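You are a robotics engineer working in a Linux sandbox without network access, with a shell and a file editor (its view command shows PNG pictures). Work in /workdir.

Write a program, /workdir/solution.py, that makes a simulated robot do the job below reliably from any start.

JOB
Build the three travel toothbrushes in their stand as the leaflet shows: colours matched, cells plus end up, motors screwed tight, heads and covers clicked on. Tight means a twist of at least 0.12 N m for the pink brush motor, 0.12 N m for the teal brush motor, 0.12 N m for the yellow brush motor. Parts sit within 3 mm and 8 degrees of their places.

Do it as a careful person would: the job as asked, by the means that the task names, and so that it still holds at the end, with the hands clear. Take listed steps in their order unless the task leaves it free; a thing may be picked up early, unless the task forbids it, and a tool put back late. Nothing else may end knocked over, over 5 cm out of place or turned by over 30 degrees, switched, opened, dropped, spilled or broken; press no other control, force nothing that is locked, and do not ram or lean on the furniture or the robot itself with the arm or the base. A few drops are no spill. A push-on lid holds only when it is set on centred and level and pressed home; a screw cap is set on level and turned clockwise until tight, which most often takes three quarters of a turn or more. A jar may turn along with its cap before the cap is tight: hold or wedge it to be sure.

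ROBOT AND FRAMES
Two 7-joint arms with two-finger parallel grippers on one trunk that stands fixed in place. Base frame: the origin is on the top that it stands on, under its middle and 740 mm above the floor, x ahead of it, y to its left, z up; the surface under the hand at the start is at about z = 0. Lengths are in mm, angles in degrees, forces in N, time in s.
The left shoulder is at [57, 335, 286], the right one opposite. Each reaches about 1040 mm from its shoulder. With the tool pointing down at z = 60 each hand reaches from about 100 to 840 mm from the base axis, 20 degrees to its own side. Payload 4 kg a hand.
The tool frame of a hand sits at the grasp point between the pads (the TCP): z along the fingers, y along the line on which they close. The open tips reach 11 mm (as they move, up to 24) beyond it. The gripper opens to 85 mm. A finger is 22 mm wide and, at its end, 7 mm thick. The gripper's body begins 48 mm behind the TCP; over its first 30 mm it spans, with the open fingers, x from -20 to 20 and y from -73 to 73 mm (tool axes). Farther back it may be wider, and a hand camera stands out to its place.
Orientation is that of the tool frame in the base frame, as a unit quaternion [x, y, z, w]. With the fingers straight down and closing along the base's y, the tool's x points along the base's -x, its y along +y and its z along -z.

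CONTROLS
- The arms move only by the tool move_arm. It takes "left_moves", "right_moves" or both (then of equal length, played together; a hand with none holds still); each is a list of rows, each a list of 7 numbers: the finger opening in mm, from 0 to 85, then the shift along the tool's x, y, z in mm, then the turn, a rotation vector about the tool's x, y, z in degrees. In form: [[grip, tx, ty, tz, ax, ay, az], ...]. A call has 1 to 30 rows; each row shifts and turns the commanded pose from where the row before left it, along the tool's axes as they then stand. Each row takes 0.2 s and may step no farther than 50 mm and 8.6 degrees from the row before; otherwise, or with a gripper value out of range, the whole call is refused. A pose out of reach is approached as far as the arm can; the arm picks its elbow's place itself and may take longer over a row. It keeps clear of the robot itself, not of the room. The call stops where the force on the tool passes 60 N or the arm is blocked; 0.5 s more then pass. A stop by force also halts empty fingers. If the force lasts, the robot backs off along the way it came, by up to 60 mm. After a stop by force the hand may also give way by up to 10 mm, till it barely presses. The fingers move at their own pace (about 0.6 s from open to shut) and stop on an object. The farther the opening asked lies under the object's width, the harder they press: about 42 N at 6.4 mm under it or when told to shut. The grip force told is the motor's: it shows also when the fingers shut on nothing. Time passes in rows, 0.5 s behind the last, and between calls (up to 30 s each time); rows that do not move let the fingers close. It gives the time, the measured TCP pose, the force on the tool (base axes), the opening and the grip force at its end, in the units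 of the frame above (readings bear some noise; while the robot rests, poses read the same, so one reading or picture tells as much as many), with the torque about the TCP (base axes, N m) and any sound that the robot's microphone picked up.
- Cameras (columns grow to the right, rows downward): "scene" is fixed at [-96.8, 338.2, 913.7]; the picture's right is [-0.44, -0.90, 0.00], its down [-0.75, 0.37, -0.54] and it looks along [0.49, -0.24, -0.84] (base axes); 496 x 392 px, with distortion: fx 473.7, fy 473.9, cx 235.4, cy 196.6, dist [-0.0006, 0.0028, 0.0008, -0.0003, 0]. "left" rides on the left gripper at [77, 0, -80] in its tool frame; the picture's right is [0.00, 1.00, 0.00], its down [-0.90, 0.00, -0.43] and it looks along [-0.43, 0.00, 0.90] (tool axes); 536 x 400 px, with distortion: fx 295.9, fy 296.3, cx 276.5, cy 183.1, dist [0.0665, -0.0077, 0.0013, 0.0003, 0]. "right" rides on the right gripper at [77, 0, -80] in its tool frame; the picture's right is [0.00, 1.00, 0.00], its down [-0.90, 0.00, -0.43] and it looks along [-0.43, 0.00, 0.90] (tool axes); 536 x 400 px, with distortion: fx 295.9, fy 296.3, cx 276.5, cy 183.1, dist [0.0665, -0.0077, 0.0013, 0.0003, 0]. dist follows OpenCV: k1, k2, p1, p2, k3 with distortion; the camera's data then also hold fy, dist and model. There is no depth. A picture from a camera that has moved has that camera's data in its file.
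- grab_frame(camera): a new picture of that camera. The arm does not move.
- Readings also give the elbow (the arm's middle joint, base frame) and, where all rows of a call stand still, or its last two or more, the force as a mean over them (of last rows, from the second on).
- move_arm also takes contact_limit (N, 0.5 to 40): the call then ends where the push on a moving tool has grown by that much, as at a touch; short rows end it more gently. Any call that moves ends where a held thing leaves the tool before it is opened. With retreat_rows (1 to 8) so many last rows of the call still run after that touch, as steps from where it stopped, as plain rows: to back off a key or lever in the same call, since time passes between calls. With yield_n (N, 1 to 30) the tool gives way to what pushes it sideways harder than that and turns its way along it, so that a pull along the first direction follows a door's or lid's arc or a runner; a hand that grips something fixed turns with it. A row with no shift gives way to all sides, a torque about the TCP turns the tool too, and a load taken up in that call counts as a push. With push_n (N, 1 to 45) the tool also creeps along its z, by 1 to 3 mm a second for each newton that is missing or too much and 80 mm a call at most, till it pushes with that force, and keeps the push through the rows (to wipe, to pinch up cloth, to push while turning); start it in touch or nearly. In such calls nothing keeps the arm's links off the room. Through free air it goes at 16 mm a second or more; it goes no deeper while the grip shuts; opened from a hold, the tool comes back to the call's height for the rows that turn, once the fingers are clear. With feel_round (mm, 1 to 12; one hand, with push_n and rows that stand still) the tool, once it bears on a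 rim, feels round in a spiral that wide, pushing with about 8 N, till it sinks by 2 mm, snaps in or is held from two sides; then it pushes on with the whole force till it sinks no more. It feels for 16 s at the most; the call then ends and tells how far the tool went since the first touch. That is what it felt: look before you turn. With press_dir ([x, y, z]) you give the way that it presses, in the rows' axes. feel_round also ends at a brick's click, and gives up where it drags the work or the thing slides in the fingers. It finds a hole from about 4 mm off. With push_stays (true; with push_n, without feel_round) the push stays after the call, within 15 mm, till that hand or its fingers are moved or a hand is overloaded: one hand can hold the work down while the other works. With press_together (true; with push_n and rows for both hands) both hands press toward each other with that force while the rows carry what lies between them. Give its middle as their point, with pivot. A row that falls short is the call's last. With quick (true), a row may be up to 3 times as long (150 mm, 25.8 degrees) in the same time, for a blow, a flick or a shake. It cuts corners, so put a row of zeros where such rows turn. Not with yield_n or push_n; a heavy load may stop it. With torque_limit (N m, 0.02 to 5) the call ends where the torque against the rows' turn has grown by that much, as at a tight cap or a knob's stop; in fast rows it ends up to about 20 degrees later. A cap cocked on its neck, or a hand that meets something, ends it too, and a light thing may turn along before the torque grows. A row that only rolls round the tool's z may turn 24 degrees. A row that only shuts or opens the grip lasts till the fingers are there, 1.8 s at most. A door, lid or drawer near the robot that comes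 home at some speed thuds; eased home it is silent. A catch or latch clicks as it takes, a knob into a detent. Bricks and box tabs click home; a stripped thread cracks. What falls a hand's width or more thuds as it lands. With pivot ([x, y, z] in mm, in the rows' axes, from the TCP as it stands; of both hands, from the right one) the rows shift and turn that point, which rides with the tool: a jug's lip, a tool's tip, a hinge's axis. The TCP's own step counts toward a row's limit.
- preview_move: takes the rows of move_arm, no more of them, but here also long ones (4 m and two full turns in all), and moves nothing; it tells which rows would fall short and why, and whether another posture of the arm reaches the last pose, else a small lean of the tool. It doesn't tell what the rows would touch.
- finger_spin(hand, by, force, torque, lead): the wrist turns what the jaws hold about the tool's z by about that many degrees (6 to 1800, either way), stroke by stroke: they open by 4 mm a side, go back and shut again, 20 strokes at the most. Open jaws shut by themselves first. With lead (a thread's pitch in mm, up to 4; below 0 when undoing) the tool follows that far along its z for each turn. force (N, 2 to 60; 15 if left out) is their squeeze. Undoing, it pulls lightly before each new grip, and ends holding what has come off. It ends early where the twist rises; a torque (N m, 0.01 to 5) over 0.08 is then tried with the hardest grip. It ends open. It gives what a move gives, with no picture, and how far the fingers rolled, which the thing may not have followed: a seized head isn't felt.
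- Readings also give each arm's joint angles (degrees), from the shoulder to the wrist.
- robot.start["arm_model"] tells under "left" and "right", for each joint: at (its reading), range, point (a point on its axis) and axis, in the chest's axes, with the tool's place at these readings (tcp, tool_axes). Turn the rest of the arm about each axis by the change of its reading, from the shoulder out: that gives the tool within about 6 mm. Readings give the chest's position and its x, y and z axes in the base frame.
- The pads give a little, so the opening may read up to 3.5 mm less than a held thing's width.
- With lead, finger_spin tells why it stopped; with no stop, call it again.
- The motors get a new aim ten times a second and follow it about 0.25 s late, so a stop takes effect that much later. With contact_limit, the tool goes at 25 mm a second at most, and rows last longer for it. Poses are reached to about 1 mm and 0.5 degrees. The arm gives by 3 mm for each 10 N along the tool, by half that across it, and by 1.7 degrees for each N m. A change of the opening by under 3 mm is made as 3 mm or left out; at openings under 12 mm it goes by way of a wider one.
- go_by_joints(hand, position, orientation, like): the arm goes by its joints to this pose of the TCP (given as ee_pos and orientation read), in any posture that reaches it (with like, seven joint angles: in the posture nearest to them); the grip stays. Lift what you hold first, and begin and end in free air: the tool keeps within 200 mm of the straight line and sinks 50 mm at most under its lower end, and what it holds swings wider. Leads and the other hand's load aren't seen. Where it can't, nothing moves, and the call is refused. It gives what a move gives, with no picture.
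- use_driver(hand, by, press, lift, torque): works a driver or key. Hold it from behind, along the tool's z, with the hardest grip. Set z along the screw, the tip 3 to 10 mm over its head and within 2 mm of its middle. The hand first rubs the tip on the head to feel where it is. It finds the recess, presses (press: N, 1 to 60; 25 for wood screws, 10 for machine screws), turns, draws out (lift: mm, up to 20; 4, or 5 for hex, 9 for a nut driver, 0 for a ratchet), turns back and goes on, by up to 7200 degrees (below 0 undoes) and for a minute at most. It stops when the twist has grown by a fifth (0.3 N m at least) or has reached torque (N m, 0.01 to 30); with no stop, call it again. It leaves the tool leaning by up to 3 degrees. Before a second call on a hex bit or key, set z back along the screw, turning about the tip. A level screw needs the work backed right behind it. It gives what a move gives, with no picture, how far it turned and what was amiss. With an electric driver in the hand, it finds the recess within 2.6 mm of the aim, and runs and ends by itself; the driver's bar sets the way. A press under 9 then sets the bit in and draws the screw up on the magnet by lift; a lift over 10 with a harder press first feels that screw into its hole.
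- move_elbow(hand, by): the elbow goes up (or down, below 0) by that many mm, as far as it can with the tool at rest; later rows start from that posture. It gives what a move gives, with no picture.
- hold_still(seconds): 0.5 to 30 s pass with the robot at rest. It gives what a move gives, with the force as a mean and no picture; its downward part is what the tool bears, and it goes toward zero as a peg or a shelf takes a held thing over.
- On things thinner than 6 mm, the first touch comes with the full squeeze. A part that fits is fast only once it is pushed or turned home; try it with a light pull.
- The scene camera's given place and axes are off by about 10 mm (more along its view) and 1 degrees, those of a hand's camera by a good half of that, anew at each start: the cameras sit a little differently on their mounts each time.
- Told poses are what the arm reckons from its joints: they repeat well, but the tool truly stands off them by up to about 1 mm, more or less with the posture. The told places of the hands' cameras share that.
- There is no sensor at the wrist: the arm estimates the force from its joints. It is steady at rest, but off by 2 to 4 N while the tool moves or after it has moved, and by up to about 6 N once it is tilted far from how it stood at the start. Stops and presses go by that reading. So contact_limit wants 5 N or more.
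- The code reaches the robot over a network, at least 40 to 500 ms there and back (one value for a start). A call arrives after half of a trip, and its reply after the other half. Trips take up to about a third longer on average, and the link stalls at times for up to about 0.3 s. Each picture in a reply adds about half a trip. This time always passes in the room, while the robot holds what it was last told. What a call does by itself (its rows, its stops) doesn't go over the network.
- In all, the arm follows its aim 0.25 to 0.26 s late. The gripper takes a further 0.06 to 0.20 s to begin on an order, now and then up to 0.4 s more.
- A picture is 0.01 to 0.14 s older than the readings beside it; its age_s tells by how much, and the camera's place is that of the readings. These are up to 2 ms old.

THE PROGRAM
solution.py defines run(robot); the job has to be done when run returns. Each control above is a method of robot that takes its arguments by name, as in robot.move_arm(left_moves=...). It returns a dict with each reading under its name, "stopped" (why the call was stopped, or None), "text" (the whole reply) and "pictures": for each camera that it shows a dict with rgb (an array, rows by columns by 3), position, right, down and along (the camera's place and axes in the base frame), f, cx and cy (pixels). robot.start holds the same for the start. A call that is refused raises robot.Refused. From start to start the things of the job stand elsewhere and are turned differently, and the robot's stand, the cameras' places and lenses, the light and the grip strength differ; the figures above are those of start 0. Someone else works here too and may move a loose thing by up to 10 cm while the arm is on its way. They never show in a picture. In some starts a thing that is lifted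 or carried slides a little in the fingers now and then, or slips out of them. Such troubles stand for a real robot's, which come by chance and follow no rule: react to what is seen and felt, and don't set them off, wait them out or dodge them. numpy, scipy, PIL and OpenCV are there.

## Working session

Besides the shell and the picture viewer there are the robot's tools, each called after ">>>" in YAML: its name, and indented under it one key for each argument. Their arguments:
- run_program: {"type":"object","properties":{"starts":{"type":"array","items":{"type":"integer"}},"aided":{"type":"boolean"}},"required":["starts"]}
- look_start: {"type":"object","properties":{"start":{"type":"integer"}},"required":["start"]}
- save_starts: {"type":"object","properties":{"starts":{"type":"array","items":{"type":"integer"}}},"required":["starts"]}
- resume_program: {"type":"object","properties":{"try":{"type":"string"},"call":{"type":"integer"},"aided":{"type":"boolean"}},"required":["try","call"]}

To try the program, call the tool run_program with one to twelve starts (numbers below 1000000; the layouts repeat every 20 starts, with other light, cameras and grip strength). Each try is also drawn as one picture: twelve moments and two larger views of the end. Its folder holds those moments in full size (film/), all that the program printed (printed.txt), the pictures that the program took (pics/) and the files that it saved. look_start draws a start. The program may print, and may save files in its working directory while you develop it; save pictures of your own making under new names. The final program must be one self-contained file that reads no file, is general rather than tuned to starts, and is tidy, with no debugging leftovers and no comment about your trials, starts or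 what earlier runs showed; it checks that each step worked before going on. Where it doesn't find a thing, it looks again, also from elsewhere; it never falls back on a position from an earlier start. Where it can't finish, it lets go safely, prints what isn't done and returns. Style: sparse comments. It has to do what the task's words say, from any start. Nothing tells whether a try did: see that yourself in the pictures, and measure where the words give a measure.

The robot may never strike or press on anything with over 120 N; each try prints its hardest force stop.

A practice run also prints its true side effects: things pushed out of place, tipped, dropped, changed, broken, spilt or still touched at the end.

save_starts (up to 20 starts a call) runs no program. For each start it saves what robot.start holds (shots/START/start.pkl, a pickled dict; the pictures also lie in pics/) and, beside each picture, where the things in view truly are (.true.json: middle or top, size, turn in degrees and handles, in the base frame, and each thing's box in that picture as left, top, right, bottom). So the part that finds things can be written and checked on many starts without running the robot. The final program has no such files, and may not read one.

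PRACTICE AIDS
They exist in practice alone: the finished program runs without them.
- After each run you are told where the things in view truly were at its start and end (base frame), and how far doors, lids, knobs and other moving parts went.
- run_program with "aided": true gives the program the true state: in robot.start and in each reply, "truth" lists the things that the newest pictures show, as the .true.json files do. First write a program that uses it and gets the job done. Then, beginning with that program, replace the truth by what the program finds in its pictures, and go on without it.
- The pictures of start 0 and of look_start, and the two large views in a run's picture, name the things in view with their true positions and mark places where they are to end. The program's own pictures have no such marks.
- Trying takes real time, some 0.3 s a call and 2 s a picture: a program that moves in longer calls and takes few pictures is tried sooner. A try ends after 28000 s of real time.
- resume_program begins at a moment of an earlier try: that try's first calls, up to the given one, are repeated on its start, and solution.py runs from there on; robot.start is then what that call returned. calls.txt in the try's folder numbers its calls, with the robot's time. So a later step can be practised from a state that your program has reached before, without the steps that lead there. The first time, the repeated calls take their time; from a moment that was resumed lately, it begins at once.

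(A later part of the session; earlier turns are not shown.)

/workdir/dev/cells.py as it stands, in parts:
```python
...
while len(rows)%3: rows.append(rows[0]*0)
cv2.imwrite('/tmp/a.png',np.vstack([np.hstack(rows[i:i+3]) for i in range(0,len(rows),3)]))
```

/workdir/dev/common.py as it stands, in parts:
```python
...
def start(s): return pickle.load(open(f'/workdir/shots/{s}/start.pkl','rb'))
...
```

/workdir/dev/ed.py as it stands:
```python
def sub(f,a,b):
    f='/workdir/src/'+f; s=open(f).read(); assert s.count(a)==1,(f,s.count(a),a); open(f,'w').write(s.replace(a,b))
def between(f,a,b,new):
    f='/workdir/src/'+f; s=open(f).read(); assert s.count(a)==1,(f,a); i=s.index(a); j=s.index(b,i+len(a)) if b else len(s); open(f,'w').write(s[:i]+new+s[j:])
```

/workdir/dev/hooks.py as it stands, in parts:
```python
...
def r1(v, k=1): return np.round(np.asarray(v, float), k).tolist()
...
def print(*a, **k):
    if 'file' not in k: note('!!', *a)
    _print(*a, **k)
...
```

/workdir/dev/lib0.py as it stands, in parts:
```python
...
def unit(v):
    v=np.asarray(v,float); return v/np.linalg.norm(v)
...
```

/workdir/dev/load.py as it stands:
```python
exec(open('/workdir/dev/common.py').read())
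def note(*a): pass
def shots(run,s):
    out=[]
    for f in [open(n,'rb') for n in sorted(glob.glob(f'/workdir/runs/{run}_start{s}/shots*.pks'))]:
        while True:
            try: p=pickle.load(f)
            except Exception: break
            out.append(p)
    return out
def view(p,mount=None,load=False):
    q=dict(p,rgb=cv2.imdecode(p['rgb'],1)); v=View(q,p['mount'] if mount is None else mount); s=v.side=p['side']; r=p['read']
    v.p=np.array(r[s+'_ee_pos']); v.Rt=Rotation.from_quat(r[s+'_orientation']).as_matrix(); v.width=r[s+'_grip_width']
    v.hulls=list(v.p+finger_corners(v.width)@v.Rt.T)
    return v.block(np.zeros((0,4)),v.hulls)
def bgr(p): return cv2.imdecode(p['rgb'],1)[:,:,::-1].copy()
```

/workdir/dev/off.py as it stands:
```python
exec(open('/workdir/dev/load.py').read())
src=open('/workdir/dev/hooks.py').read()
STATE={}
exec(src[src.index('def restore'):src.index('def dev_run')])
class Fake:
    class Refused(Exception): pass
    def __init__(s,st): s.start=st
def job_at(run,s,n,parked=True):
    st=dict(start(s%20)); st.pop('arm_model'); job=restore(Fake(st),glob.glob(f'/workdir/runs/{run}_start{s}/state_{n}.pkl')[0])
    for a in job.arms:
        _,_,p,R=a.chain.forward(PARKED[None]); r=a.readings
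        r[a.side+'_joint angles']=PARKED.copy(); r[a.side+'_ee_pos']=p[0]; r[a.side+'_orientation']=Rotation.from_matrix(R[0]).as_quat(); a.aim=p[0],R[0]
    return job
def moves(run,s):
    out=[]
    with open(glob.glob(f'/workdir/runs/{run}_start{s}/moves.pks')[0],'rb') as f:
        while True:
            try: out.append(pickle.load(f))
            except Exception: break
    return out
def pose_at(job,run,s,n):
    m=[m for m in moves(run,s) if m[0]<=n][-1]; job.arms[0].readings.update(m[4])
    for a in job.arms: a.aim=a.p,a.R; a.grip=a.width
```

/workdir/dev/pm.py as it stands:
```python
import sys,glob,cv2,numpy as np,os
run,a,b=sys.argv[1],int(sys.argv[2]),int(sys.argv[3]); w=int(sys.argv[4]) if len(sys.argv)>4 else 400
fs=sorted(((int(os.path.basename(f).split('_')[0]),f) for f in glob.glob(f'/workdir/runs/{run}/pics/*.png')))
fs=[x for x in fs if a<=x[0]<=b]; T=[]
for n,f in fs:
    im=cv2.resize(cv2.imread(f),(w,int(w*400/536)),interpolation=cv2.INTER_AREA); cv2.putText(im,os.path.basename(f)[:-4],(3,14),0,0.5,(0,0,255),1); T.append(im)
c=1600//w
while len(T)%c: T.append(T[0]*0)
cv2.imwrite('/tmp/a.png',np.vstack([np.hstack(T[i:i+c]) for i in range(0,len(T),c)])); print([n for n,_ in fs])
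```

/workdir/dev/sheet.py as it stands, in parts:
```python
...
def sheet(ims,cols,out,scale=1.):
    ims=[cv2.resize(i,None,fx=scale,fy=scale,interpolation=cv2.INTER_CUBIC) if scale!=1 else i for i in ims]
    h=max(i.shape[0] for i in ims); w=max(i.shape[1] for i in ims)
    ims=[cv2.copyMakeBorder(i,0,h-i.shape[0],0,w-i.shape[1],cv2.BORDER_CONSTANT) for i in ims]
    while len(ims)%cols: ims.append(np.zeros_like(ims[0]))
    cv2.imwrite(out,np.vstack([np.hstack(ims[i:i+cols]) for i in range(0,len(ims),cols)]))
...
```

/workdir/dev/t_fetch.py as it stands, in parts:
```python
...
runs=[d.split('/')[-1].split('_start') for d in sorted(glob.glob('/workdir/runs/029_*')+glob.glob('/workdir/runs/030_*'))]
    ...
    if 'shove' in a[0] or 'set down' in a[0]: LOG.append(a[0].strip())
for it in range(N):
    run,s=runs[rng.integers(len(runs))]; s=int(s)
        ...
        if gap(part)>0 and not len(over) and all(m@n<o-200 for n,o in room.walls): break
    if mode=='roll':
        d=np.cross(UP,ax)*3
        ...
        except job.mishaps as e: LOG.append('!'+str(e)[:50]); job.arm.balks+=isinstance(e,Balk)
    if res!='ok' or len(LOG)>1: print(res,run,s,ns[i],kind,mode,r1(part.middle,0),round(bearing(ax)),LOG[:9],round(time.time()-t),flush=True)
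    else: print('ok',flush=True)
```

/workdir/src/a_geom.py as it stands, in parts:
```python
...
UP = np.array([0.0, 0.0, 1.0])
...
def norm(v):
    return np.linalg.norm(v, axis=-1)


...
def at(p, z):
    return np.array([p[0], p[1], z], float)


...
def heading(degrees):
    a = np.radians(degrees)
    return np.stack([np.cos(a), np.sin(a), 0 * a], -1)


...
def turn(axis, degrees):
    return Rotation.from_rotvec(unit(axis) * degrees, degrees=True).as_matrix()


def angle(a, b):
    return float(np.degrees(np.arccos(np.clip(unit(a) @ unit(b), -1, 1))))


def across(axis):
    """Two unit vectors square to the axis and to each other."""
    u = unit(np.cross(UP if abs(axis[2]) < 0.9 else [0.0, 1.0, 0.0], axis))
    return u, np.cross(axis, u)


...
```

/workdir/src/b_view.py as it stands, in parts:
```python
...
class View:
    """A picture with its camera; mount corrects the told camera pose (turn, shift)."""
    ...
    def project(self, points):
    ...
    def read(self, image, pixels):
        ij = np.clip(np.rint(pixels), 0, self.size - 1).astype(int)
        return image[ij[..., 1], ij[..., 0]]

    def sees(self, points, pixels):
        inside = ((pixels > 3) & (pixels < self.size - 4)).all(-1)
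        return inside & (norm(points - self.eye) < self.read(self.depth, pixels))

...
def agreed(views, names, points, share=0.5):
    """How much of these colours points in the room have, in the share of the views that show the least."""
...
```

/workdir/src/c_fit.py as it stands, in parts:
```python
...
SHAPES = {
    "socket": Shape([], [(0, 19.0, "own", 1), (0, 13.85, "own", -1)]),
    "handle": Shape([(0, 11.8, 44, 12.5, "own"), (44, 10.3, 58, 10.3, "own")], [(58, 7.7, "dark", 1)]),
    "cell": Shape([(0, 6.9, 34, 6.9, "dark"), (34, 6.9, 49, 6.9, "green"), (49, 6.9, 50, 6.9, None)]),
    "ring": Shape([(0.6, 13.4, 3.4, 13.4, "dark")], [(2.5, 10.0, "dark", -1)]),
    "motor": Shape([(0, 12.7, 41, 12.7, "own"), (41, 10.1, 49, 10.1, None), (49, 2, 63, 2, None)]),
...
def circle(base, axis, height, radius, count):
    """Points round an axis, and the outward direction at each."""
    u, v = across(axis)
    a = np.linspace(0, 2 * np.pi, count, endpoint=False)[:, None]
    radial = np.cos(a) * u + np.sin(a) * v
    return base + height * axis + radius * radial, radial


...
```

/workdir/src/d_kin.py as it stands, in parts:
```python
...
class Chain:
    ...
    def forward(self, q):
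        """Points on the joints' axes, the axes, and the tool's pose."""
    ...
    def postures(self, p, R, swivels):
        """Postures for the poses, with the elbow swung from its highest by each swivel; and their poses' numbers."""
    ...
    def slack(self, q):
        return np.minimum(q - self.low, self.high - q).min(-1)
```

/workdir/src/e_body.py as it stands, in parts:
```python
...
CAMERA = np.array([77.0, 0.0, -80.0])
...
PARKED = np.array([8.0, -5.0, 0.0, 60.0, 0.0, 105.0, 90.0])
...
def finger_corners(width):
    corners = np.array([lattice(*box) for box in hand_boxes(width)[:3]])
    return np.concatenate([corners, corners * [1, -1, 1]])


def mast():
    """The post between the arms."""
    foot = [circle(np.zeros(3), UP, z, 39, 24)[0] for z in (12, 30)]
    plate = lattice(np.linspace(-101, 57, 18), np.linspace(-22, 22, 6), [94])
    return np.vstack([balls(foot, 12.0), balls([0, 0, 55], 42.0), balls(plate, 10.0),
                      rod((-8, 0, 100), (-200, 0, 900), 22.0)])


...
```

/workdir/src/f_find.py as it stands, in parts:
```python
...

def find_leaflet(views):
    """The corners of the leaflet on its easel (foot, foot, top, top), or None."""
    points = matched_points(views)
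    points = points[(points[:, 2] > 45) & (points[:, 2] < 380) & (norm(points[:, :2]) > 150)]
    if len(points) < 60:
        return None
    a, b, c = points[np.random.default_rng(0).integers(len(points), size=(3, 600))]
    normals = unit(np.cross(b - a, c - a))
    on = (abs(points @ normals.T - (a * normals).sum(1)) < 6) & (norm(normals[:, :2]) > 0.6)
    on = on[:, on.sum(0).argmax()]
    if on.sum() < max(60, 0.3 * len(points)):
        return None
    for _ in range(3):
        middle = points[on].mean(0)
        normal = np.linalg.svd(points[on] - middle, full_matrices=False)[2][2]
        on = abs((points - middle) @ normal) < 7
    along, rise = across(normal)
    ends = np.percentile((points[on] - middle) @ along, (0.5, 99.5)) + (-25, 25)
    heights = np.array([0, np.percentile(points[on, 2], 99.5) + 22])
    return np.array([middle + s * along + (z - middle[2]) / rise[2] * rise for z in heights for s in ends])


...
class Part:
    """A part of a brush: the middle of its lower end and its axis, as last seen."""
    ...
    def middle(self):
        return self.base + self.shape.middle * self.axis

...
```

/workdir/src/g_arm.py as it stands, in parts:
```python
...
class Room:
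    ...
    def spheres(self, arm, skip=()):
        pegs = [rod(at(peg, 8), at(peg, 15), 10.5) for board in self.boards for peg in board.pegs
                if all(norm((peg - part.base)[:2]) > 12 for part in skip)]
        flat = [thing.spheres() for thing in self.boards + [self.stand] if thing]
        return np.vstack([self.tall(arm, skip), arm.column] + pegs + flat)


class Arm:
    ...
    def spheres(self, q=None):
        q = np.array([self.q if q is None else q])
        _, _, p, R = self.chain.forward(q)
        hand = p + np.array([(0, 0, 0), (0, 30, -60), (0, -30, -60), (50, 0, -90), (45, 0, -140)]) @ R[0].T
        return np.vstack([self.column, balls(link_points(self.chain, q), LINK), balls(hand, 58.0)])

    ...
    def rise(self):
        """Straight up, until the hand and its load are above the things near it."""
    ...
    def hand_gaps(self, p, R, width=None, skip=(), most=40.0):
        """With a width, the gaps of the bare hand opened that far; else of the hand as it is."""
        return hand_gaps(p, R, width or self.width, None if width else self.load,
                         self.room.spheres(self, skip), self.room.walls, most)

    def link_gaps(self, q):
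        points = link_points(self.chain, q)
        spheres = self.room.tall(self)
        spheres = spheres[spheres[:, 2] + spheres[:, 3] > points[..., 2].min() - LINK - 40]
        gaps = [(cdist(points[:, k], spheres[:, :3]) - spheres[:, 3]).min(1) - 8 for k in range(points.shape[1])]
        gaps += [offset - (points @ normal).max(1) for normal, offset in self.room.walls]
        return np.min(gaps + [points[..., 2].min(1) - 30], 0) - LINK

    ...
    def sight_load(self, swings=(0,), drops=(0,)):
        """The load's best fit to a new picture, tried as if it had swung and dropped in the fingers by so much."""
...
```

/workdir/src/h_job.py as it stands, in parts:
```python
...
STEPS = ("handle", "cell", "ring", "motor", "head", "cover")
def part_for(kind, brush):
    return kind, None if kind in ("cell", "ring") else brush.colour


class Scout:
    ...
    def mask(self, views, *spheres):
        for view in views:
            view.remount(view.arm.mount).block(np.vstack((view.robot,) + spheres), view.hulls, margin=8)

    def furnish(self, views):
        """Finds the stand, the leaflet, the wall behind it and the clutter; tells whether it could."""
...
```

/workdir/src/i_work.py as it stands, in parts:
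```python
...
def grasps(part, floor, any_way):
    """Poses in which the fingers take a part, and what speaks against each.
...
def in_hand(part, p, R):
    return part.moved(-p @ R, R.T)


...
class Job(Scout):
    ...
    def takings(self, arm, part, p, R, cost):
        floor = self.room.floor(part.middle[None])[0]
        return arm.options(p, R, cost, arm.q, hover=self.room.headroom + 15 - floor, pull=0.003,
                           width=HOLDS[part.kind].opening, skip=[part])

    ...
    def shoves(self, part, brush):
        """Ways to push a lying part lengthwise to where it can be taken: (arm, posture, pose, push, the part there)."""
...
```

```bash
cd /workdir && cat > dev/t_leaf.py <<'EOF'
exec(open('/workdir/dev/off.py').read())
CR=np.array([[0,1,0],[-0.90,0,-0.43],[-0.43,0,0.90]]).T; u,_,vt=np.linalg.svd(CR); CR=u@vt
def survey_job(d):
    s=int(d.split('start')[1]); st=dict(start(s%20)); job=Job(Fake(st))
    for a in job.arms:
        _,_,p,R=a.chain.forward(PARKED[None]); r=a.readings
        r[a.side+'_joint angles']=PARKED.copy(); r[a.side+'_ee_pos']=p[0]; r[a.side+'_orientation']=Rotation.from_matrix(R[0]).as_quat(); a.aim=p[0],R[0]
    fs=sorted(((int(os.path.basename(f).split('_')[0]),f) for f in glob.glob(d+'/pics/*.png')))
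    views=[]
    for n,f in [x for x in fs if x[0]>0][:14]:
        v=View(pic(f)); v.arm=arm=job.arms['right' in f]; R=v.told@CR.T; p=v.eye-R@CAMERA
        v.hulls=list(p+finger_corners(85)@R.T); v.robot=np.vstack([arm.column]+[a.spheres() for a in job.arms if a is not arm]); views.append(v)
    return job,views
if __name__=='__main__':
    out={}
    for d in sorted(glob.glob('/workdir/runs/03[6-9]_*')+glob.glob('/workdir/runs/042_*'))[int(sys.argv[1])::2]:
        job,views=survey_job(d); got={}
        _f=find_leaflet; _m=matched_points
        def find_leaflet(v): got['c']=_f(v); return got['c']
        def matched_points(v): got['pts']=_m(v); return got['pts']
        ok=job.furnish(views); find_leaflet=_f; matched_points=_m
        if ok: out[d]=dict(got,mounts=[a.mount for a in job.arms]); print(d[-12:],r1(norm(got['c'][1]-got['c'][0]),0),r1(norm(got['c'][2]-got['c'][0]),0),r1(angle(got['c'][2]-got['c'][0],UP)),flush=True)
    pickle.dump(out,open(f'/tmp/leaf{sys.argv[1]}.pkl','wb'))
EOF
for k in 0 1; do python3 dev/t_leaf.py $k > /tmp/leaf$k.txt 2>&1 & done; wait; sort /tmp/leaf?.txt | paste - - - 
```

```text
036_start209 445.0 327.0 30.1	036_start210 454.0 325.0 30.0	036_start211 450.0 325.0 29.9
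036_start212 457.0 325.0 30.2	036_start213 439.0 330.0 29.2	036_start214 442.0 324.0 30.0
036_start215 430.0 328.0 30.3	036_start216 449.0 320.0 30.1	036_start217 447.0 327.0 29.7
037_start218 460.0 329.0 30.1	037_start219 448.0 329.0 29.8	037_start220 444.0 326.0 30.0
037_start221 459.0 325.0 30.2	037_start222 462.0 324.0 29.9	037_start223 440.0 326.0 29.6
037_start224 446.0 328.0 29.9	037_start225 449.0 325.0 29.9	037_start226 465.0 329.0 30.0
038_start228 400.0 329.0 30.6	039_start228 408.0 331.0 30.7	039_start229 444.0 324.0 30.1
039_start230 466.0 327.0 30.0	039_start231 451.0 326.0 29.5	039_start232 465.0 324.0 30.1
039_start233 462.0 328.0 30.0	039_start234 454.0 324.0 30.2	039_start235 453.0 328.0 29.7
039_start236 446.0 323.0 30.1	042_start237 442.0 327.0 29.7	042_start238 456.0 324.0 29.9
042_start239 449.0 326.0 29.4	042_start240 462.0 327.0 30.1	042_start241 451.0 327.0 29.7
042_start242 454.0 327.0 30.2	042_start243 554.0 328.0 30.0	042_start244 439.0 324.0 29.7
042_start245 451.0 326.0 30.1	042_start246 444.0 325.0 30.0	
```

```bash
cd /workdir && cat > dev/t_leaf2.py <<'EOF'
__name__='x'; exec(open('/workdir/dev/t_leaf.py').read())
L={**pickle.load(open('/tmp/leaf0.pkl','rb')),**pickle.load(open('/tmp/leaf1.pkl','rb'))}
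T=[]
for name in sys.argv[1:]:
    d='/workdir/runs/'+name; job,views=survey_job(d); g=L[d]
    for a,m in zip(job.arms,g['mounts']): a.mount=m
    job.mask(views,mast()); c=g['c']; u=unit(c[1]-c[0]); w=unit(c[2]-c[0]); n=np.cross(u,w); n*=np.sign(n[2]); o=(c[0]+c[1])/2
    S,H=np.meshgrid(np.arange(-290,290),np.arange(360,-20,-1)); P=o+S[...,None]*u+H[...,None]*w
    ims=[]
    for v in views:
        if unit(v.eye-(o+150*w))@n<0.35: continue
        px=v.project(P); ok=v.sees(P,px); im=v.read(v.rgb,px).astype(float); im[~ok]=np.nan; ims.append(im)
    im=np.nan_to_num(np.nanmean(ims,0)).astype(np.uint8)[:,:,::-1].copy()
    W=norm(c[1]-c[0])/2; cv2.rectangle(im,(int(290-W),int(360-norm(c[2]-c[0]))),(int(290+W),360),(0,0,255),1)
    pts=g['pts']; pts=pts[abs((pts-o)@n)<7]
    for p in pts[::3]: cv2.circle(im,(int(290+(p-o)@u),int(360-(p-o)@w)),1,(255,0,0),-1)
    cv2.putText(im,name,(3,14),0,0.5,(0,0,255),1); T.append(im)
cv2.imwrite('/tmp/a.png',np.vstack([np.hstack(T[i:i+2]) for i in range(0,len(T),2)]))
EOF
python3 dev/t_leaf2.py 042_start246 042_start243 039_start228 039_start230 2>&1 | grep -v -i "warn\|nanmean"
```

```text
(no output)
```

View /tmp/a.png

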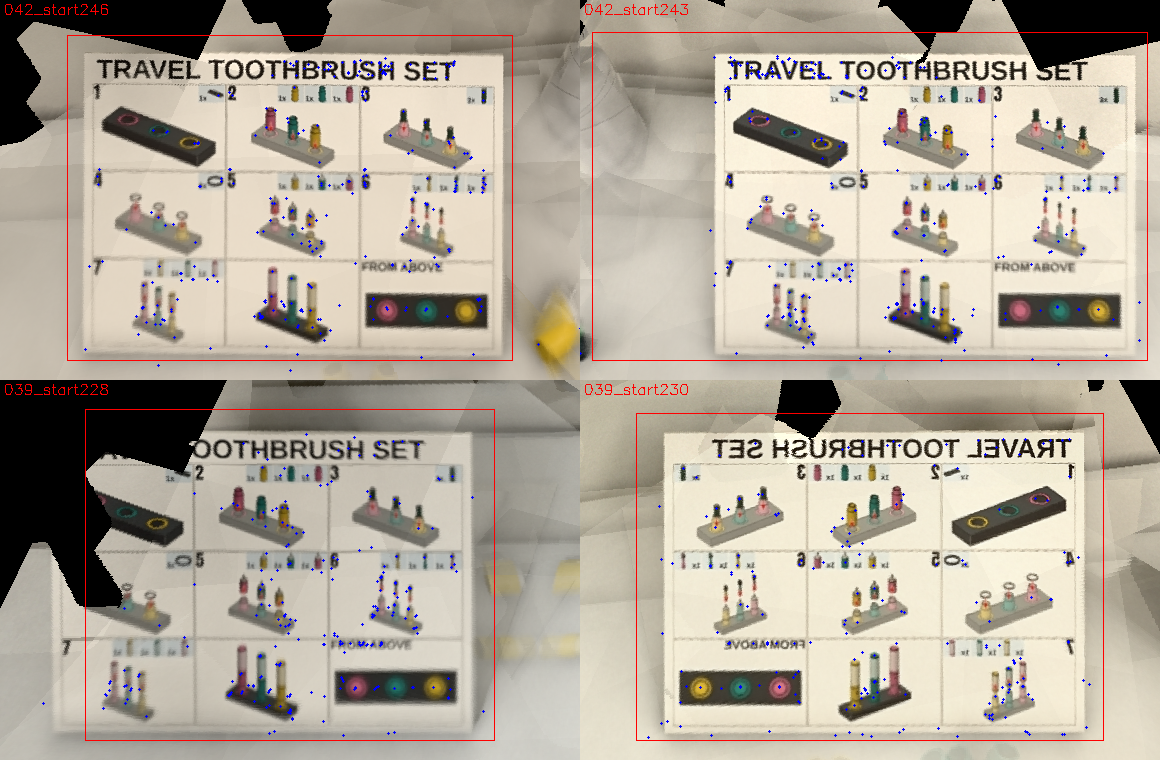

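```bash
cd /workdir && cat > dev/t_leaf3.py <<'EOF'
__name__='x'; exec(open('/workdir/dev/t_leaf.py').read())
L={**pickle.load(open('/tmp/leaf0.pkl','rb')),**pickle.load(open('/tmp/leaf1.pkl','rb'))}
STROKES=(((74,36),(192,36)),((74,63),(192,63)),((-186,239),(-92,201)),((-170,248),(-82,214)),((-32,43),(22,22)))
marks=np.vstack([np.linspace(a,b,40) for a,b in STROKES])
T=[]
for d in sorted(L)[int(sys.argv[1])::2]:
    job,views=survey_job(d); g=L[d]
    for a,m in zip(job.arms,g['mounts']): a.mount=m
    job.mask(views,mast()); c=g['c']; w=unit(c[2]-c[0]); n=np.cross(unit(c[1]-c[0]),w); n*=np.sign(n[2]); o=(c[0]+c[1])/2; u,w=across(n)
    sh=np.arange(-150,151,2.); f=agreed(views,'dark',o+marks@[u,w]+sh[:,None,None]*u,1).mean(1); k=f.argmax(); o=o+sh[k]*u
    print(d[-12:],sh[k],r1(f[k],2),r1(f[abs(sh-sh[k])>30].max(),2),r1(f[abs(sh-sh[k])>8].max(),2),flush=True)
    S,H=np.meshgrid(np.arange(-250,250),np.arange(310,210,-1)); P=o+S[...,None]*u+H[...,None]*w
    S,H=np.meshgrid(np.arange(-250,250),np.r_[np.arange(312,270,-1),np.arange(70,25,-1)]); P=o+S[...,None]*u+H[...,None]*w
    ims=[]
    for v in views:
        if unit(v.eye-(o+150*w))@n<0.35: continue
        px=v.project(P); ok=v.sees(P,px); im=v.read(v.rgb,px).astype(float); im[~ok]=np.nan; ims.append(im)
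    im=np.nan_to_num(np.nanmean(ims,0)).astype(np.uint8)[:,:,::-1].copy(); im[::3,[40,460]]=(0,0,255)
    cv2.putText(im,d[-3:],(3,14),0,0.5,(0,0,255),1); T.append(im)
pickle.dump(T,open(f'/tmp/T{sys.argv[1]}.pkl','wb'))
EOF
for k in 0 1; do python3 -W ignore dev/t_leaf3.py $k > /tmp/leaf$k.txt 2>&1 & done; wait; sort /tmp/leaf?.txt | paste - - - ; python3 - <<'PY'
import pickle,cv2,numpy as np
T=pickle.load(open('/tmp/T0.pkl','rb'))+pickle.load(open('/tmp/T1.pkl','rb'))
while len(T)%3: T.append(T[0]*0)
cv2.imwrite('/tmp/a.png',np.vstack([np.hstack(T[i:i+3]) for i in range(0,len(T),3)]))
PY
```

```text
036_start209 2.0 0.69 0.35 0.61	036_start210 2.0 0.8 0.38 0.63	036_start211 10.0 0.9 0.46 0.79
036_start212 4.0 0.66 0.37 0.54	036_start213 2.0 0.84 0.42 0.75	036_start214 6.0 0.87 0.45 0.8
036_start215 -20.0 0.67 0.32 0.59	036_start216 -2.0 0.69 0.39 0.57	036_start217 4.0 0.83 0.44 0.78
037_start218 4.0 0.77 0.42 0.68	037_start219 8.0 0.71 0.35 0.59	037_start220 2.0 0.85 0.41 0.72
037_start221 6.0 0.71 0.38 0.64	037_start222 -2.0 0.85 0.43 0.75	037_start223 2.0 0.87 0.48 0.82
037_start224 8.0 0.86 0.44 0.79	037_start225 6.0 0.84 0.4 0.67	037_start226 0.0 0.86 0.46 0.71
038_start228 -12.0 0.39 0.22 0.33	039_start228 -20.0 0.39 0.23 0.32	039_start229 0.0 0.77 0.37 0.66
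039_start230 -4.0 0.76 0.39 0.7	039_start231 6.0 0.76 0.36 0.64	039_start232 4.0 0.57 0.29 0.5
039_start233 2.0 0.88 0.46 0.78	039_start234 4.0 0.81 0.41 0.66	039_start235 -2.0 0.79 0.43 0.74
039_start236 0.0 0.72 0.38 0.58	042_start237 4.0 0.8 0.41 0.73	042_start238 4.0 0.82 0.41 0.68
042_start239 4.0 0.69 0.33 0.6	042_start240 0.0 0.58 0.33 0.48	042_start241 4.0 0.9 0.5 0.84
042_start242 8.0 0.6 0.29 0.51	042_start243 56.0 0.87 0.47 0.79	042_start244 6.0 0.88 0.45 0.74
042_start245 4.0 0.68 0.35 0.59	042_start246 4.0 0.9 0.46 0.8	
```

View /tmp/a.png

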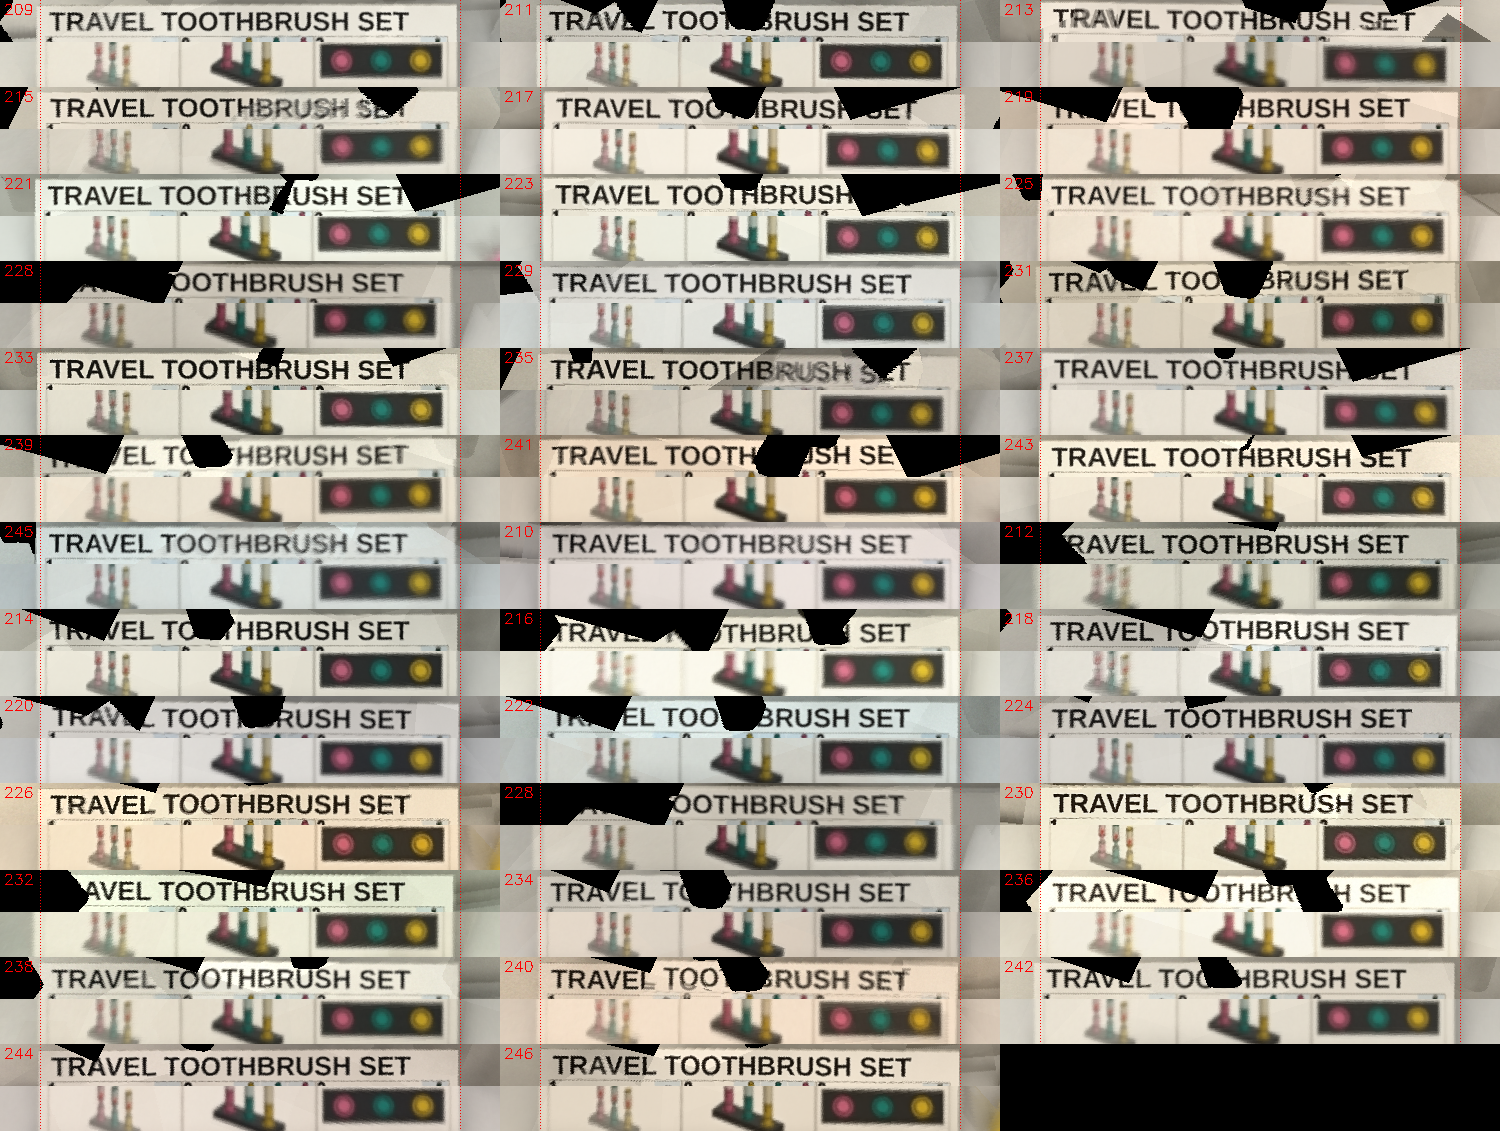

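```bash
cd /workdir && python3 - <<'PY'
exec(open('dev/ed.py').read())
sub('f_find.py','''    along, rise = across(normal)
    ends = np.percentile((points[on] - middle) @ along, (0.5, 99.5)) + (-25, 25)
    heights = np.array([0, np.percentile(points[on, 2], 99.5) + 22])
    return np.array([middle + s * along + (z - middle[2]) / rise[2] * rise for z in heights for s in ends])
''','''    along, rise = across(normal * np.sign(normal[2]))
    foot = middle - middle[2] / rise[2] * rise
    ink = foot + np.vstack([np.linspace(a, b, 40) for a, b in STROKES]) @ [along, rise]
    shifts = np.arange(-170, 171, 2.0)
    dark = agreed(views, "dark", ink + shifts[:, None, None] * along, share=1).mean(1)
    if dark.max() > 0.3:
        ends = shifts[dark.argmax()] + np.array([-208, 208])
    else:
        ends = np.percentile((points[on] - foot) @ along, (0.5, 99.5)) + (-25, 25)
    top = np.percentile((points[on] - foot) @ rise, 99.5) + 25
    return np.array([foot + s * along + h * rise for h in (0, top) for s in ends])
''')
PY
grep -n -B8 "^def matched_points" src/f_find.py
```

```text
67-        return np.concatenate(gaps + [x[:3] / 0.8, x[3:6] / 5, [(x[8] - DECK) * 2]])
68-
69-    x = np.r_[mount, stand.middle, stand.yaw]
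70-    for scale in (2.0, 0.3):
71-        x = least_squares(misfit, x, loss="soft_l1", f_scale=scale).x
72-    return x[:6], Stand(x[6:9], x[9], stand.order), float(np.percentile(abs(misfit(x)), 85))
73-
74-
75:def matched_points(views):
```

```bash
cd /workdir && sed -n 1,12p src/f_find.py && python3 - <<'PY'
exec(open('dev/ed.py').read())
sub('f_find.py','''def find_leaflet(views):
''','''# Dark strokes of the leaflet's print, from the middle of its foot: to the right, and up the sheet.
STROKES = (((75, 36), (194, 36)), ((75, 63), (194, 63)), ((-184, 239), (-90, 201)), ((-168, 248), (-80, 214)),
           ((-30, 43), (24, 22)))


def find_leaflet(views):
''')
PY
cat > dev/t_246.py <<'EOF'
__name__='x'; exec(open('/workdir/dev/t_leaf.py').read())
j2,views=survey_job('/workdir/runs/042_start246'); j2.furnish(views)
job=job_at('030',126,695); room=job.room; room.fixtures=j2.room.fixtures; print(room.walls,j2.room.walls)
brush=[b for b in room.brushes if b.colour=='yellow'][0]
old=[p for p in room.loose if (p.kind,p.colour)==('motor','yellow')][0]
room.loose.remove(old)
ax=heading(-134.); c=np.array([193,-251,12.7]); part=Part('motor','yellow',c-31.5*ax,ax); room.loose.append(part)
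F=room.fixtures; near=F[norm(F[:,:2]-c[:2])<130]
for z in range(0,300,80):
    s=near[(near[:,2]>=z)&(near[:,2]<z+40)]
    if len(s): k=norm(s[:,:2]-part.middle[:2]).argmin(); print(z,r1(s[k]))
for any_way in (False,True):
    p,R,cost=grasps(part,0,any_way)
    for arm in job.arms:
        g=arm.hand_gaps(p,R,42,[part])[0]; gs=np.min([arm.hand_gaps(p+h*UP,R,42,[part])[0] for h in (0,15,35,65,97)],0)
        q,k=arm.chain.postures(p[gs>0],R[gs>0],np.arange(-75,76,15.)) if (gs>0).any() else ([],[])
        print(any_way,arm.side,len(p),'gap',r1(g.max()),(g>0).sum(),'hover',r1(gs.max()),(gs>0).sum(),'postures',len(q),len(q) and (r1(arm.link_gaps(q).max()),r1(arm.chain.slack(q).max())),len(job.takings(arm,part,p,R,cost)))
t=time.time(); print([(a.side,r1(push)) for a,q,_,push,_ in itertools.islice(job.shoves(part,brush),1)],time.time()-t)
EOF
python3 dev/t_246.py
```

```text
# ---------------------------------------------------------------- finding the stand and the furniture

DECK = 24.0
PITCH = 70.0
COLLAR = (DECK - 0.1, 19.0, DECK, 19.0, "own")


class Stand:
    """Where the stand is: the middle of its top, its heading, and its sockets' colours along that."""

[(array([ 6.123234e-17, -1.000000e+00, -0.000000e+00]), 400)] [(array([ 6.123234e-17, -1.000000e+00, -0.000000e+00]), 400)]
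0 [253.3, -175.8, 35.7, 12.0]
80 [249.7, -221.9, 116.0, 12.0]
160 [247.5, -250.8, 166.2, 12.0]
240 [243.9, -296.9, 246.5, 12.0]
False left 5 gap -20.6 0 hover -20.6 0 postures 0 0 0
False right 5 gap -20.6 0 hover -20.6 0 postures 0 0 0
True left 432 gap 11.4 8 hover 2.2 2 postures 84 (-16.1, 62.2) 0
True right 432 gap 11.4 8 hover 2.2 2 postures 0 0 0
[('left', [-43.8, -45.3, 0.0])] 0.45444560050964355
```

```bash
cd /workdir && cat > dev/mkfix.py <<'EOF'
__name__='x'; exec(open('/workdir/dev/t_leaf.py').read())
out={}
for d in sorted(glob.glob('/workdir/runs/03[6-9]_*')+glob.glob('/workdir/runs/042_*'))[::-1]:
    s=int(d.split('start')[1])%20
    if s in out or s%2!=int(sys.argv[1]) or s==7: continue
    job,views=survey_job(d); job.furnish(views); out[s]=job.room.fixtures
pickle.dump(out,open(f'/workdir/dev/fix{sys.argv[1]}.pkl','wb'))
EOF
for k in 0 1; do python3 -W ignore dev/mkfix.py $k & done; wait
python3 - <<'PY'
s=open('/workdir/dev/t_fetch.py').read()
a=s.index('for it in range(N):')
head=s[:a]
body='''FIX={**pickle.load(open('/workdir/dev/fix0.pkl','rb')),**pickle.load(open('/workdir/dev/fix1.pkl','rb'))}
MOVED=len(sys.argv)>3
for it in range(N):
    rng=np.random.default_rng([seed,it])
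    run,s=runs[rng.integers(len(runs))]; s=int(s)
    ns=sorted(int(f.split('_')[-1][:-4]) for f in glob.glob(f'/workdir/runs/{run}_start{s}/state_*.pkl'))
    i=rng.choice([0,1,2,3,4,5,9,10,11,15,16,17]) if MOVED else rng.integers(18); job=job_at(run,s,ns[i]); room=job.room; kind=STEPS[i//3]; brush=room.brushes[i%3]; room.fixtures=FIX[s%20]
    old=[p for p in room.loose if (p.kind,p.colour)==part_for(kind,brush)]
    if not old: continue
    room.loose=[p for p in room.loose if p not in old]; sh=SHAPES[kind]
    mode=rng.choice(['lie','roll','roll','up','down']) if kind in('handle','cell','cover') else 'up' if kind=='ring' else rng.choice(['lie','roll'])
    T=room.spheres(job.arms[0]); gap=lambda p:(cdist(p.spheres()[:,:3],T[:,:3])-p.spheres()[:,3:]-T[:,3]).min()
    while True:
        ax=UP if mode=='up' else -UP if mode=='down' else heading(rng.uniform(0,360))
        z={'up':sh.middle,'down':sh.length-sh.middle}.get(mode,sh.radius)
        m=np.array([rng.uniform(120,700),rng.uniform(-330,330),z])
        if MOVED:
            mode='moved'; o=old[rng.integers(len(old))]; ax=turn(UP,rng.uniform(-30,30))@o.axis; m=at(o.middle+rng.uniform(50,100)*heading(rng.uniform(0,360)),sh.radius if o.lying else sh.middle)
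        part=Part(*part_for(kind,brush),m-sh.middle*ax,ax)
        over=T[(norm(T[:,:2]-m[:2])<(30 if MOVED else 40))&(T[:,2]>(80 if MOVED else 100))&(T[:,3]<15)]
        if gap(part)>5*MOVED and not len(over) and (MOVED or all(m@n<o-200 for n,o in room.walls)): break
'''
tail=s[s.index("    if mode=='roll':"):].replace("print(res,run,s","print(res,it,run,s")
open('/workdir/dev/t_fetch2.py','w').write(head+body+tail)
PY
for k in 0 1; do timeout 520 python3 -W ignore dev/t_fetch2.py $k 400 m > /tmp/f$k.txt 2>&1 & done; wait; cat /tmp/f[01].txt | wc -l; grep -hv "^ok$" /tmp/f[01].txt | grep -c "^ok"; grep -h "^FAIL\|Error" /tmp/f[01].txt | cut -c1-200
```

```text
458
82
FAIL 100 030 128 654 motor moved [612.0, -30.0, 13.0] -80 ["!the yellow motor is out of the hands' reach", "!the yellow motor is out of the hands' reach", "!the yellow motor is out of the hands' reach
FAIL 166 030 116 308 cell moved [928.0, -267.0, 7.0] -59 ["!the cell is out of the hands' reach", "!the cell is out of the hands' reach", "!the cell is out of the hands' reach"] 2
FAIL 187 030 128 654 motor moved [632.0, 22.0, 13.0] -77 ["!the yellow motor is out of the hands' reach", "!the yellow motor is out of the hands' reach", "!the yellow motor is out of the hands' reach"
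FAIL 32 030 117 169 handle moved [-36.0, 83.0, 29.0] -75 ["!the yellow handle is out of the hands' reach", "!the yellow handle is out of the hands' reach", "!the yellow handle is out of the hands' rea
```

```bash
cd /workdir && python3 dev/pm.py 042_start243 135 330 266
```

```text
[137, 141, 151, 154, 159, 165, 172, 175, 183, 186, 189, 204, 208, 211, 215, 223, 225, 231, 234, 237, 253, 256, 259, 263, 268, 271, 277, 280, 283, 298, 301, 305, 309, 316, 318, 325, 328]
```

View /tmp/a.png

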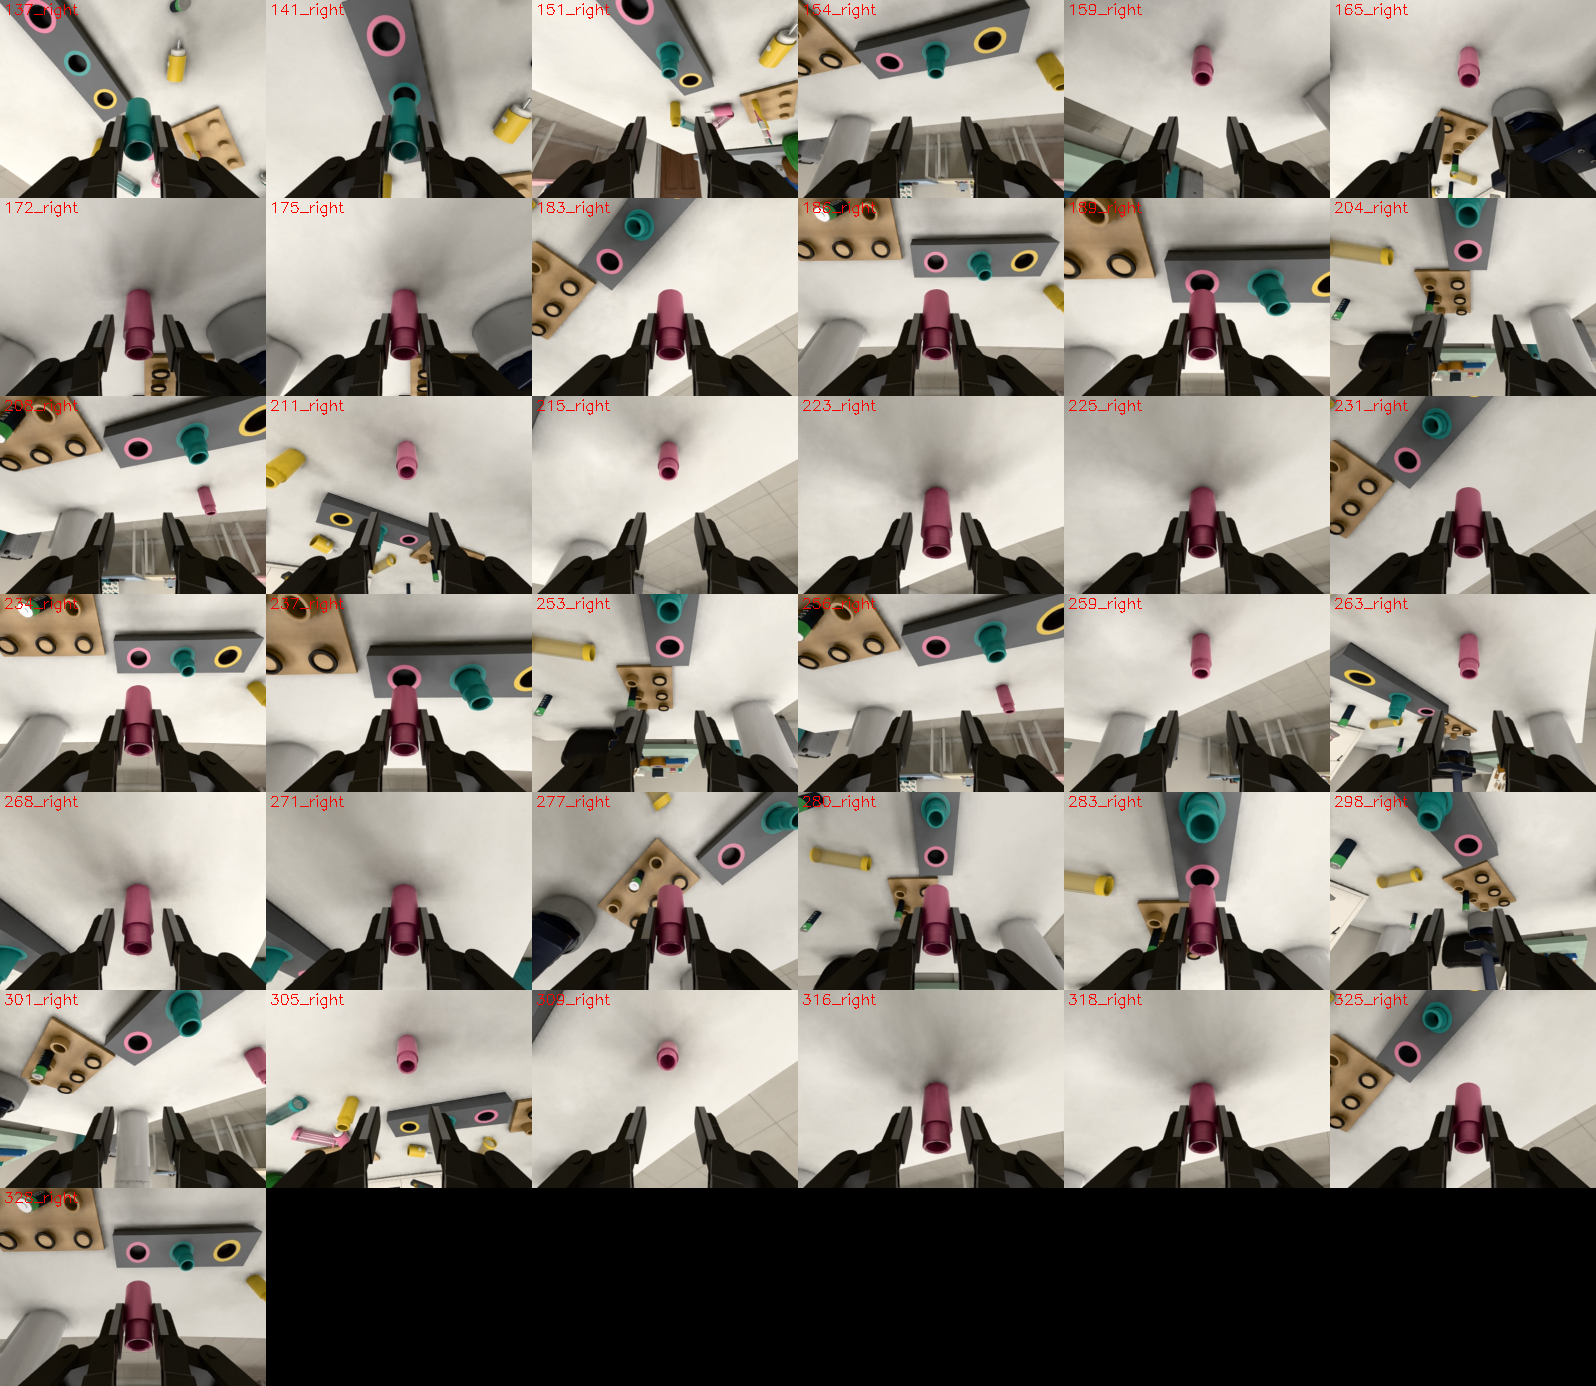

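```bash
cd /workdir && sed -n '/^class Fit/,/^def likeness/p' src/c_fit.py; cat > dev/t_243.py <<'EOF'
__name__='x'; exec(open('/workdir/dev/t_leaf.py').read())
d='/workdir/runs/042_start243'; job,views=survey_job(d); job.furnish(views); arm=job.arms[1]
def at_pic(n,w=23.5):
    v=View(pic(f'{d}/pics/{n:03d}_right.png'),arm.mount); R=v.told@CR.T; p=np.array(v.pic['position'])-R@CAMERA
    r=arm.readings; r['right_ee_pos']=p; r['right_orientation']=Rotation.from_matrix(R).as_quat(); r['right_grip_width']=w
    v.hulls=list(p+finger_corners(w)@R.T); arm.look=lambda *a,**k: v; return v
for a,b,cs in ((172,175,(183,186,189)),(223,225,(231,234,237)),(268,271,(277,280,283))):
    v=at_pic(a,42); 
    part=Part('handle','pink',at(arm.p+13*arm.R[:,2],0),UP); at_pic(b)
    arm.load=in_hand(part,arm.p,arm.R); arm.load.base[1]=0; arm.load.axis=unit(arm.load.axis*(1,0,1))
    f=arm.sight_load(); print(b,r1(arm.load.base),r1(f.moved),r1(f.match,2),f.count)
    for c in cs:
        at_pic(c); f=arm.sight_load(); g=arm.sight_load(range(-18,19,6),(0,6)); print('  ',c,r1(f.moved),r1(f.match,2),f.count,'|',r1(g.moved),r1(g.match,2))
EOF
python3 -W ignore dev/t_243.py
```

```text
class Fit:
    """A part's pose from its outline in some views.

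    spread holds how far the first guess may be off: shifts along, then turns about, the axes of
    frame. A seventh unknown is how much blur widens the part in the pictures.
    """

    def __init__(self, views, shape, colour, base, axis, spread, frame=np.eye(3), reach=8.0, pivot=None):
        base, axis = np.array(base, float), unit(axis)
        pivot = shape.middle if pivot is None else pivot
        spread = np.maximum(np.r_[spread, 0.15], 1e-3)
        self.moved, self.match, self.count, self.edges = np.zeros(7), 0.0, 0, []
        while True:
            centre = base + pivot * axis
            rows, gaps, found, self.edges = [], [], [], []
            for view in views:
                for points, pixels, normals, cue in outline(view, shape, base, axis):
                    ok = view.sees(points, pixels)
                    if not ok.any():
                        continue
                    points, normals = points[ok], normals[ok]
                    pixels = pixels[ok]
                    gap, height = find_edges(view, colour if cue == "own" else cue, pixels, normals, reach)
                    steps = list(frame.T) + [np.cross(np.radians(e), points - centre) for e in frame.T]
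                    moves = view.project(np.array([points + 0.01 * d for d in steps])) - pixels
                    rows.append(np.vstack([(moves * normals).sum(2) / 0.01, np.ones(len(gap))]).T)
                    gaps.append(gap - self.moved[6])
                    found.append(height > 8)
                    edge = pixels + gap[:, None] * normals
                    self.edges.append([a[found[-1]] for a in (points, edge, normals)])
            if not rows:
                break
            rows, gaps, found = np.vstack(rows), np.concatenate(gaps), np.concatenate(found)
            step = np.zeros(7)
            for scale in (reach, reach / 2, reach / 4, reach / 4):
                weight = 2.0 * found / (1 + ((gaps - rows @ step) / scale) ** 2) ** 2 / max(1, reach / 2)
                normal = rows.T @ (rows * weight[:, None]) + np.diag(spread ** -2)
                step = np.linalg.solve(normal, rows.T @ (weight * gaps) - self.moved / spread ** 2)
            self.moved += step
            axis = Rotation.from_rotvec(frame @ step[3:6], degrees=True).apply(axis)
            base = centre + frame @ step[:3] - pivot * axis
            self.count = len(gaps)
            self.match = float((found & (abs(gaps - rows @ step) < 0.9)).mean())
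            if reach <= 2.0:
                break
            reach = max(2.0, reach * 0.62)
        self.base, self.axis = base, axis


def likeness(views, shape, colour, base, axis):
175 [10.0, 0.0, 50.5] [-3.1, -0.4, 1.2, -0.1, 0.3, 0.0, 0.0] 0.44 156
   183 [-3.3, -0.2, 1.4, -0.2, 0.0, 0.0, 0.0] 0.47 158 | [3.4, -0.5, -5.5, -0.0, -10.2, 0.0, 0.1] 0.61
   186 [-3.3, -0.2, 1.3, -0.1, 0.2, 0.0, 0.0] 0.47 157 | [3.4, -0.5, -5.6, 0.0, -10.3, -0.0, 0.1] 0.61
   189 [-2.8, -0.3, 1.0, -0.1, 0.5, 0.0, 0.0] 0.43 157 | [3.8, -0.6, -5.9, -0.0, -10.0, 0.0, 0.1] 0.57
225 [10.0, 0.0, 50.3] [-3.2, -0.3, 1.6, -0.2, 0.4, 0.0, 0.0] 0.45 158
   231 [-3.2, -0.1, 1.4, -0.2, -0.0, 0.0, 0.0] 0.44 158 | [3.4, -0.5, -5.4, -0.0, -10.2, 0.0, 0.1] 0.61
   234 [-3.3, -0.2, 1.5, -0.2, 0.3, 0.0, 0.0] 0.46 157 | [3.3, -0.5, -5.4, -0.0, -10.1, 0.0, 0.1] 0.62
   237 [-2.7, -0.3, 1.1, -0.1, 0.5, 0.0, 0.0] 0.41 157 | [3.7, -0.5, -5.6, 0.0, -9.8, -0.0, 0.1] 0.57
271 [10.1, 0.0, 50.0] [-4.3, -0.1, 1.4, 0.1, -0.2, -0.0, -0.0] 0.47 157
   277 [-4.6, -0.2, 1.8, -0.2, 0.4, 0.1, -0.0] 0.46 158 | [1.9, -0.6, -4.9, 0.1, -9.9, -0.0, 0.1] 0.61
   280 [-4.3, -0.2, 1.4, -0.0, 0.2, 0.0, -0.0] 0.46 156 | [1.7, -0.5, -4.7, -0.1, -9.6, 0.0, 0.1] 0.64
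   283 [-3.8, -0.2, 1.0, -0.1, 0.1, 0.0, 0.0] 0.45 156 | [2.3, -0.6, -5.2, -0.0, -9.7, 0.0, 0.1] 0.62
```

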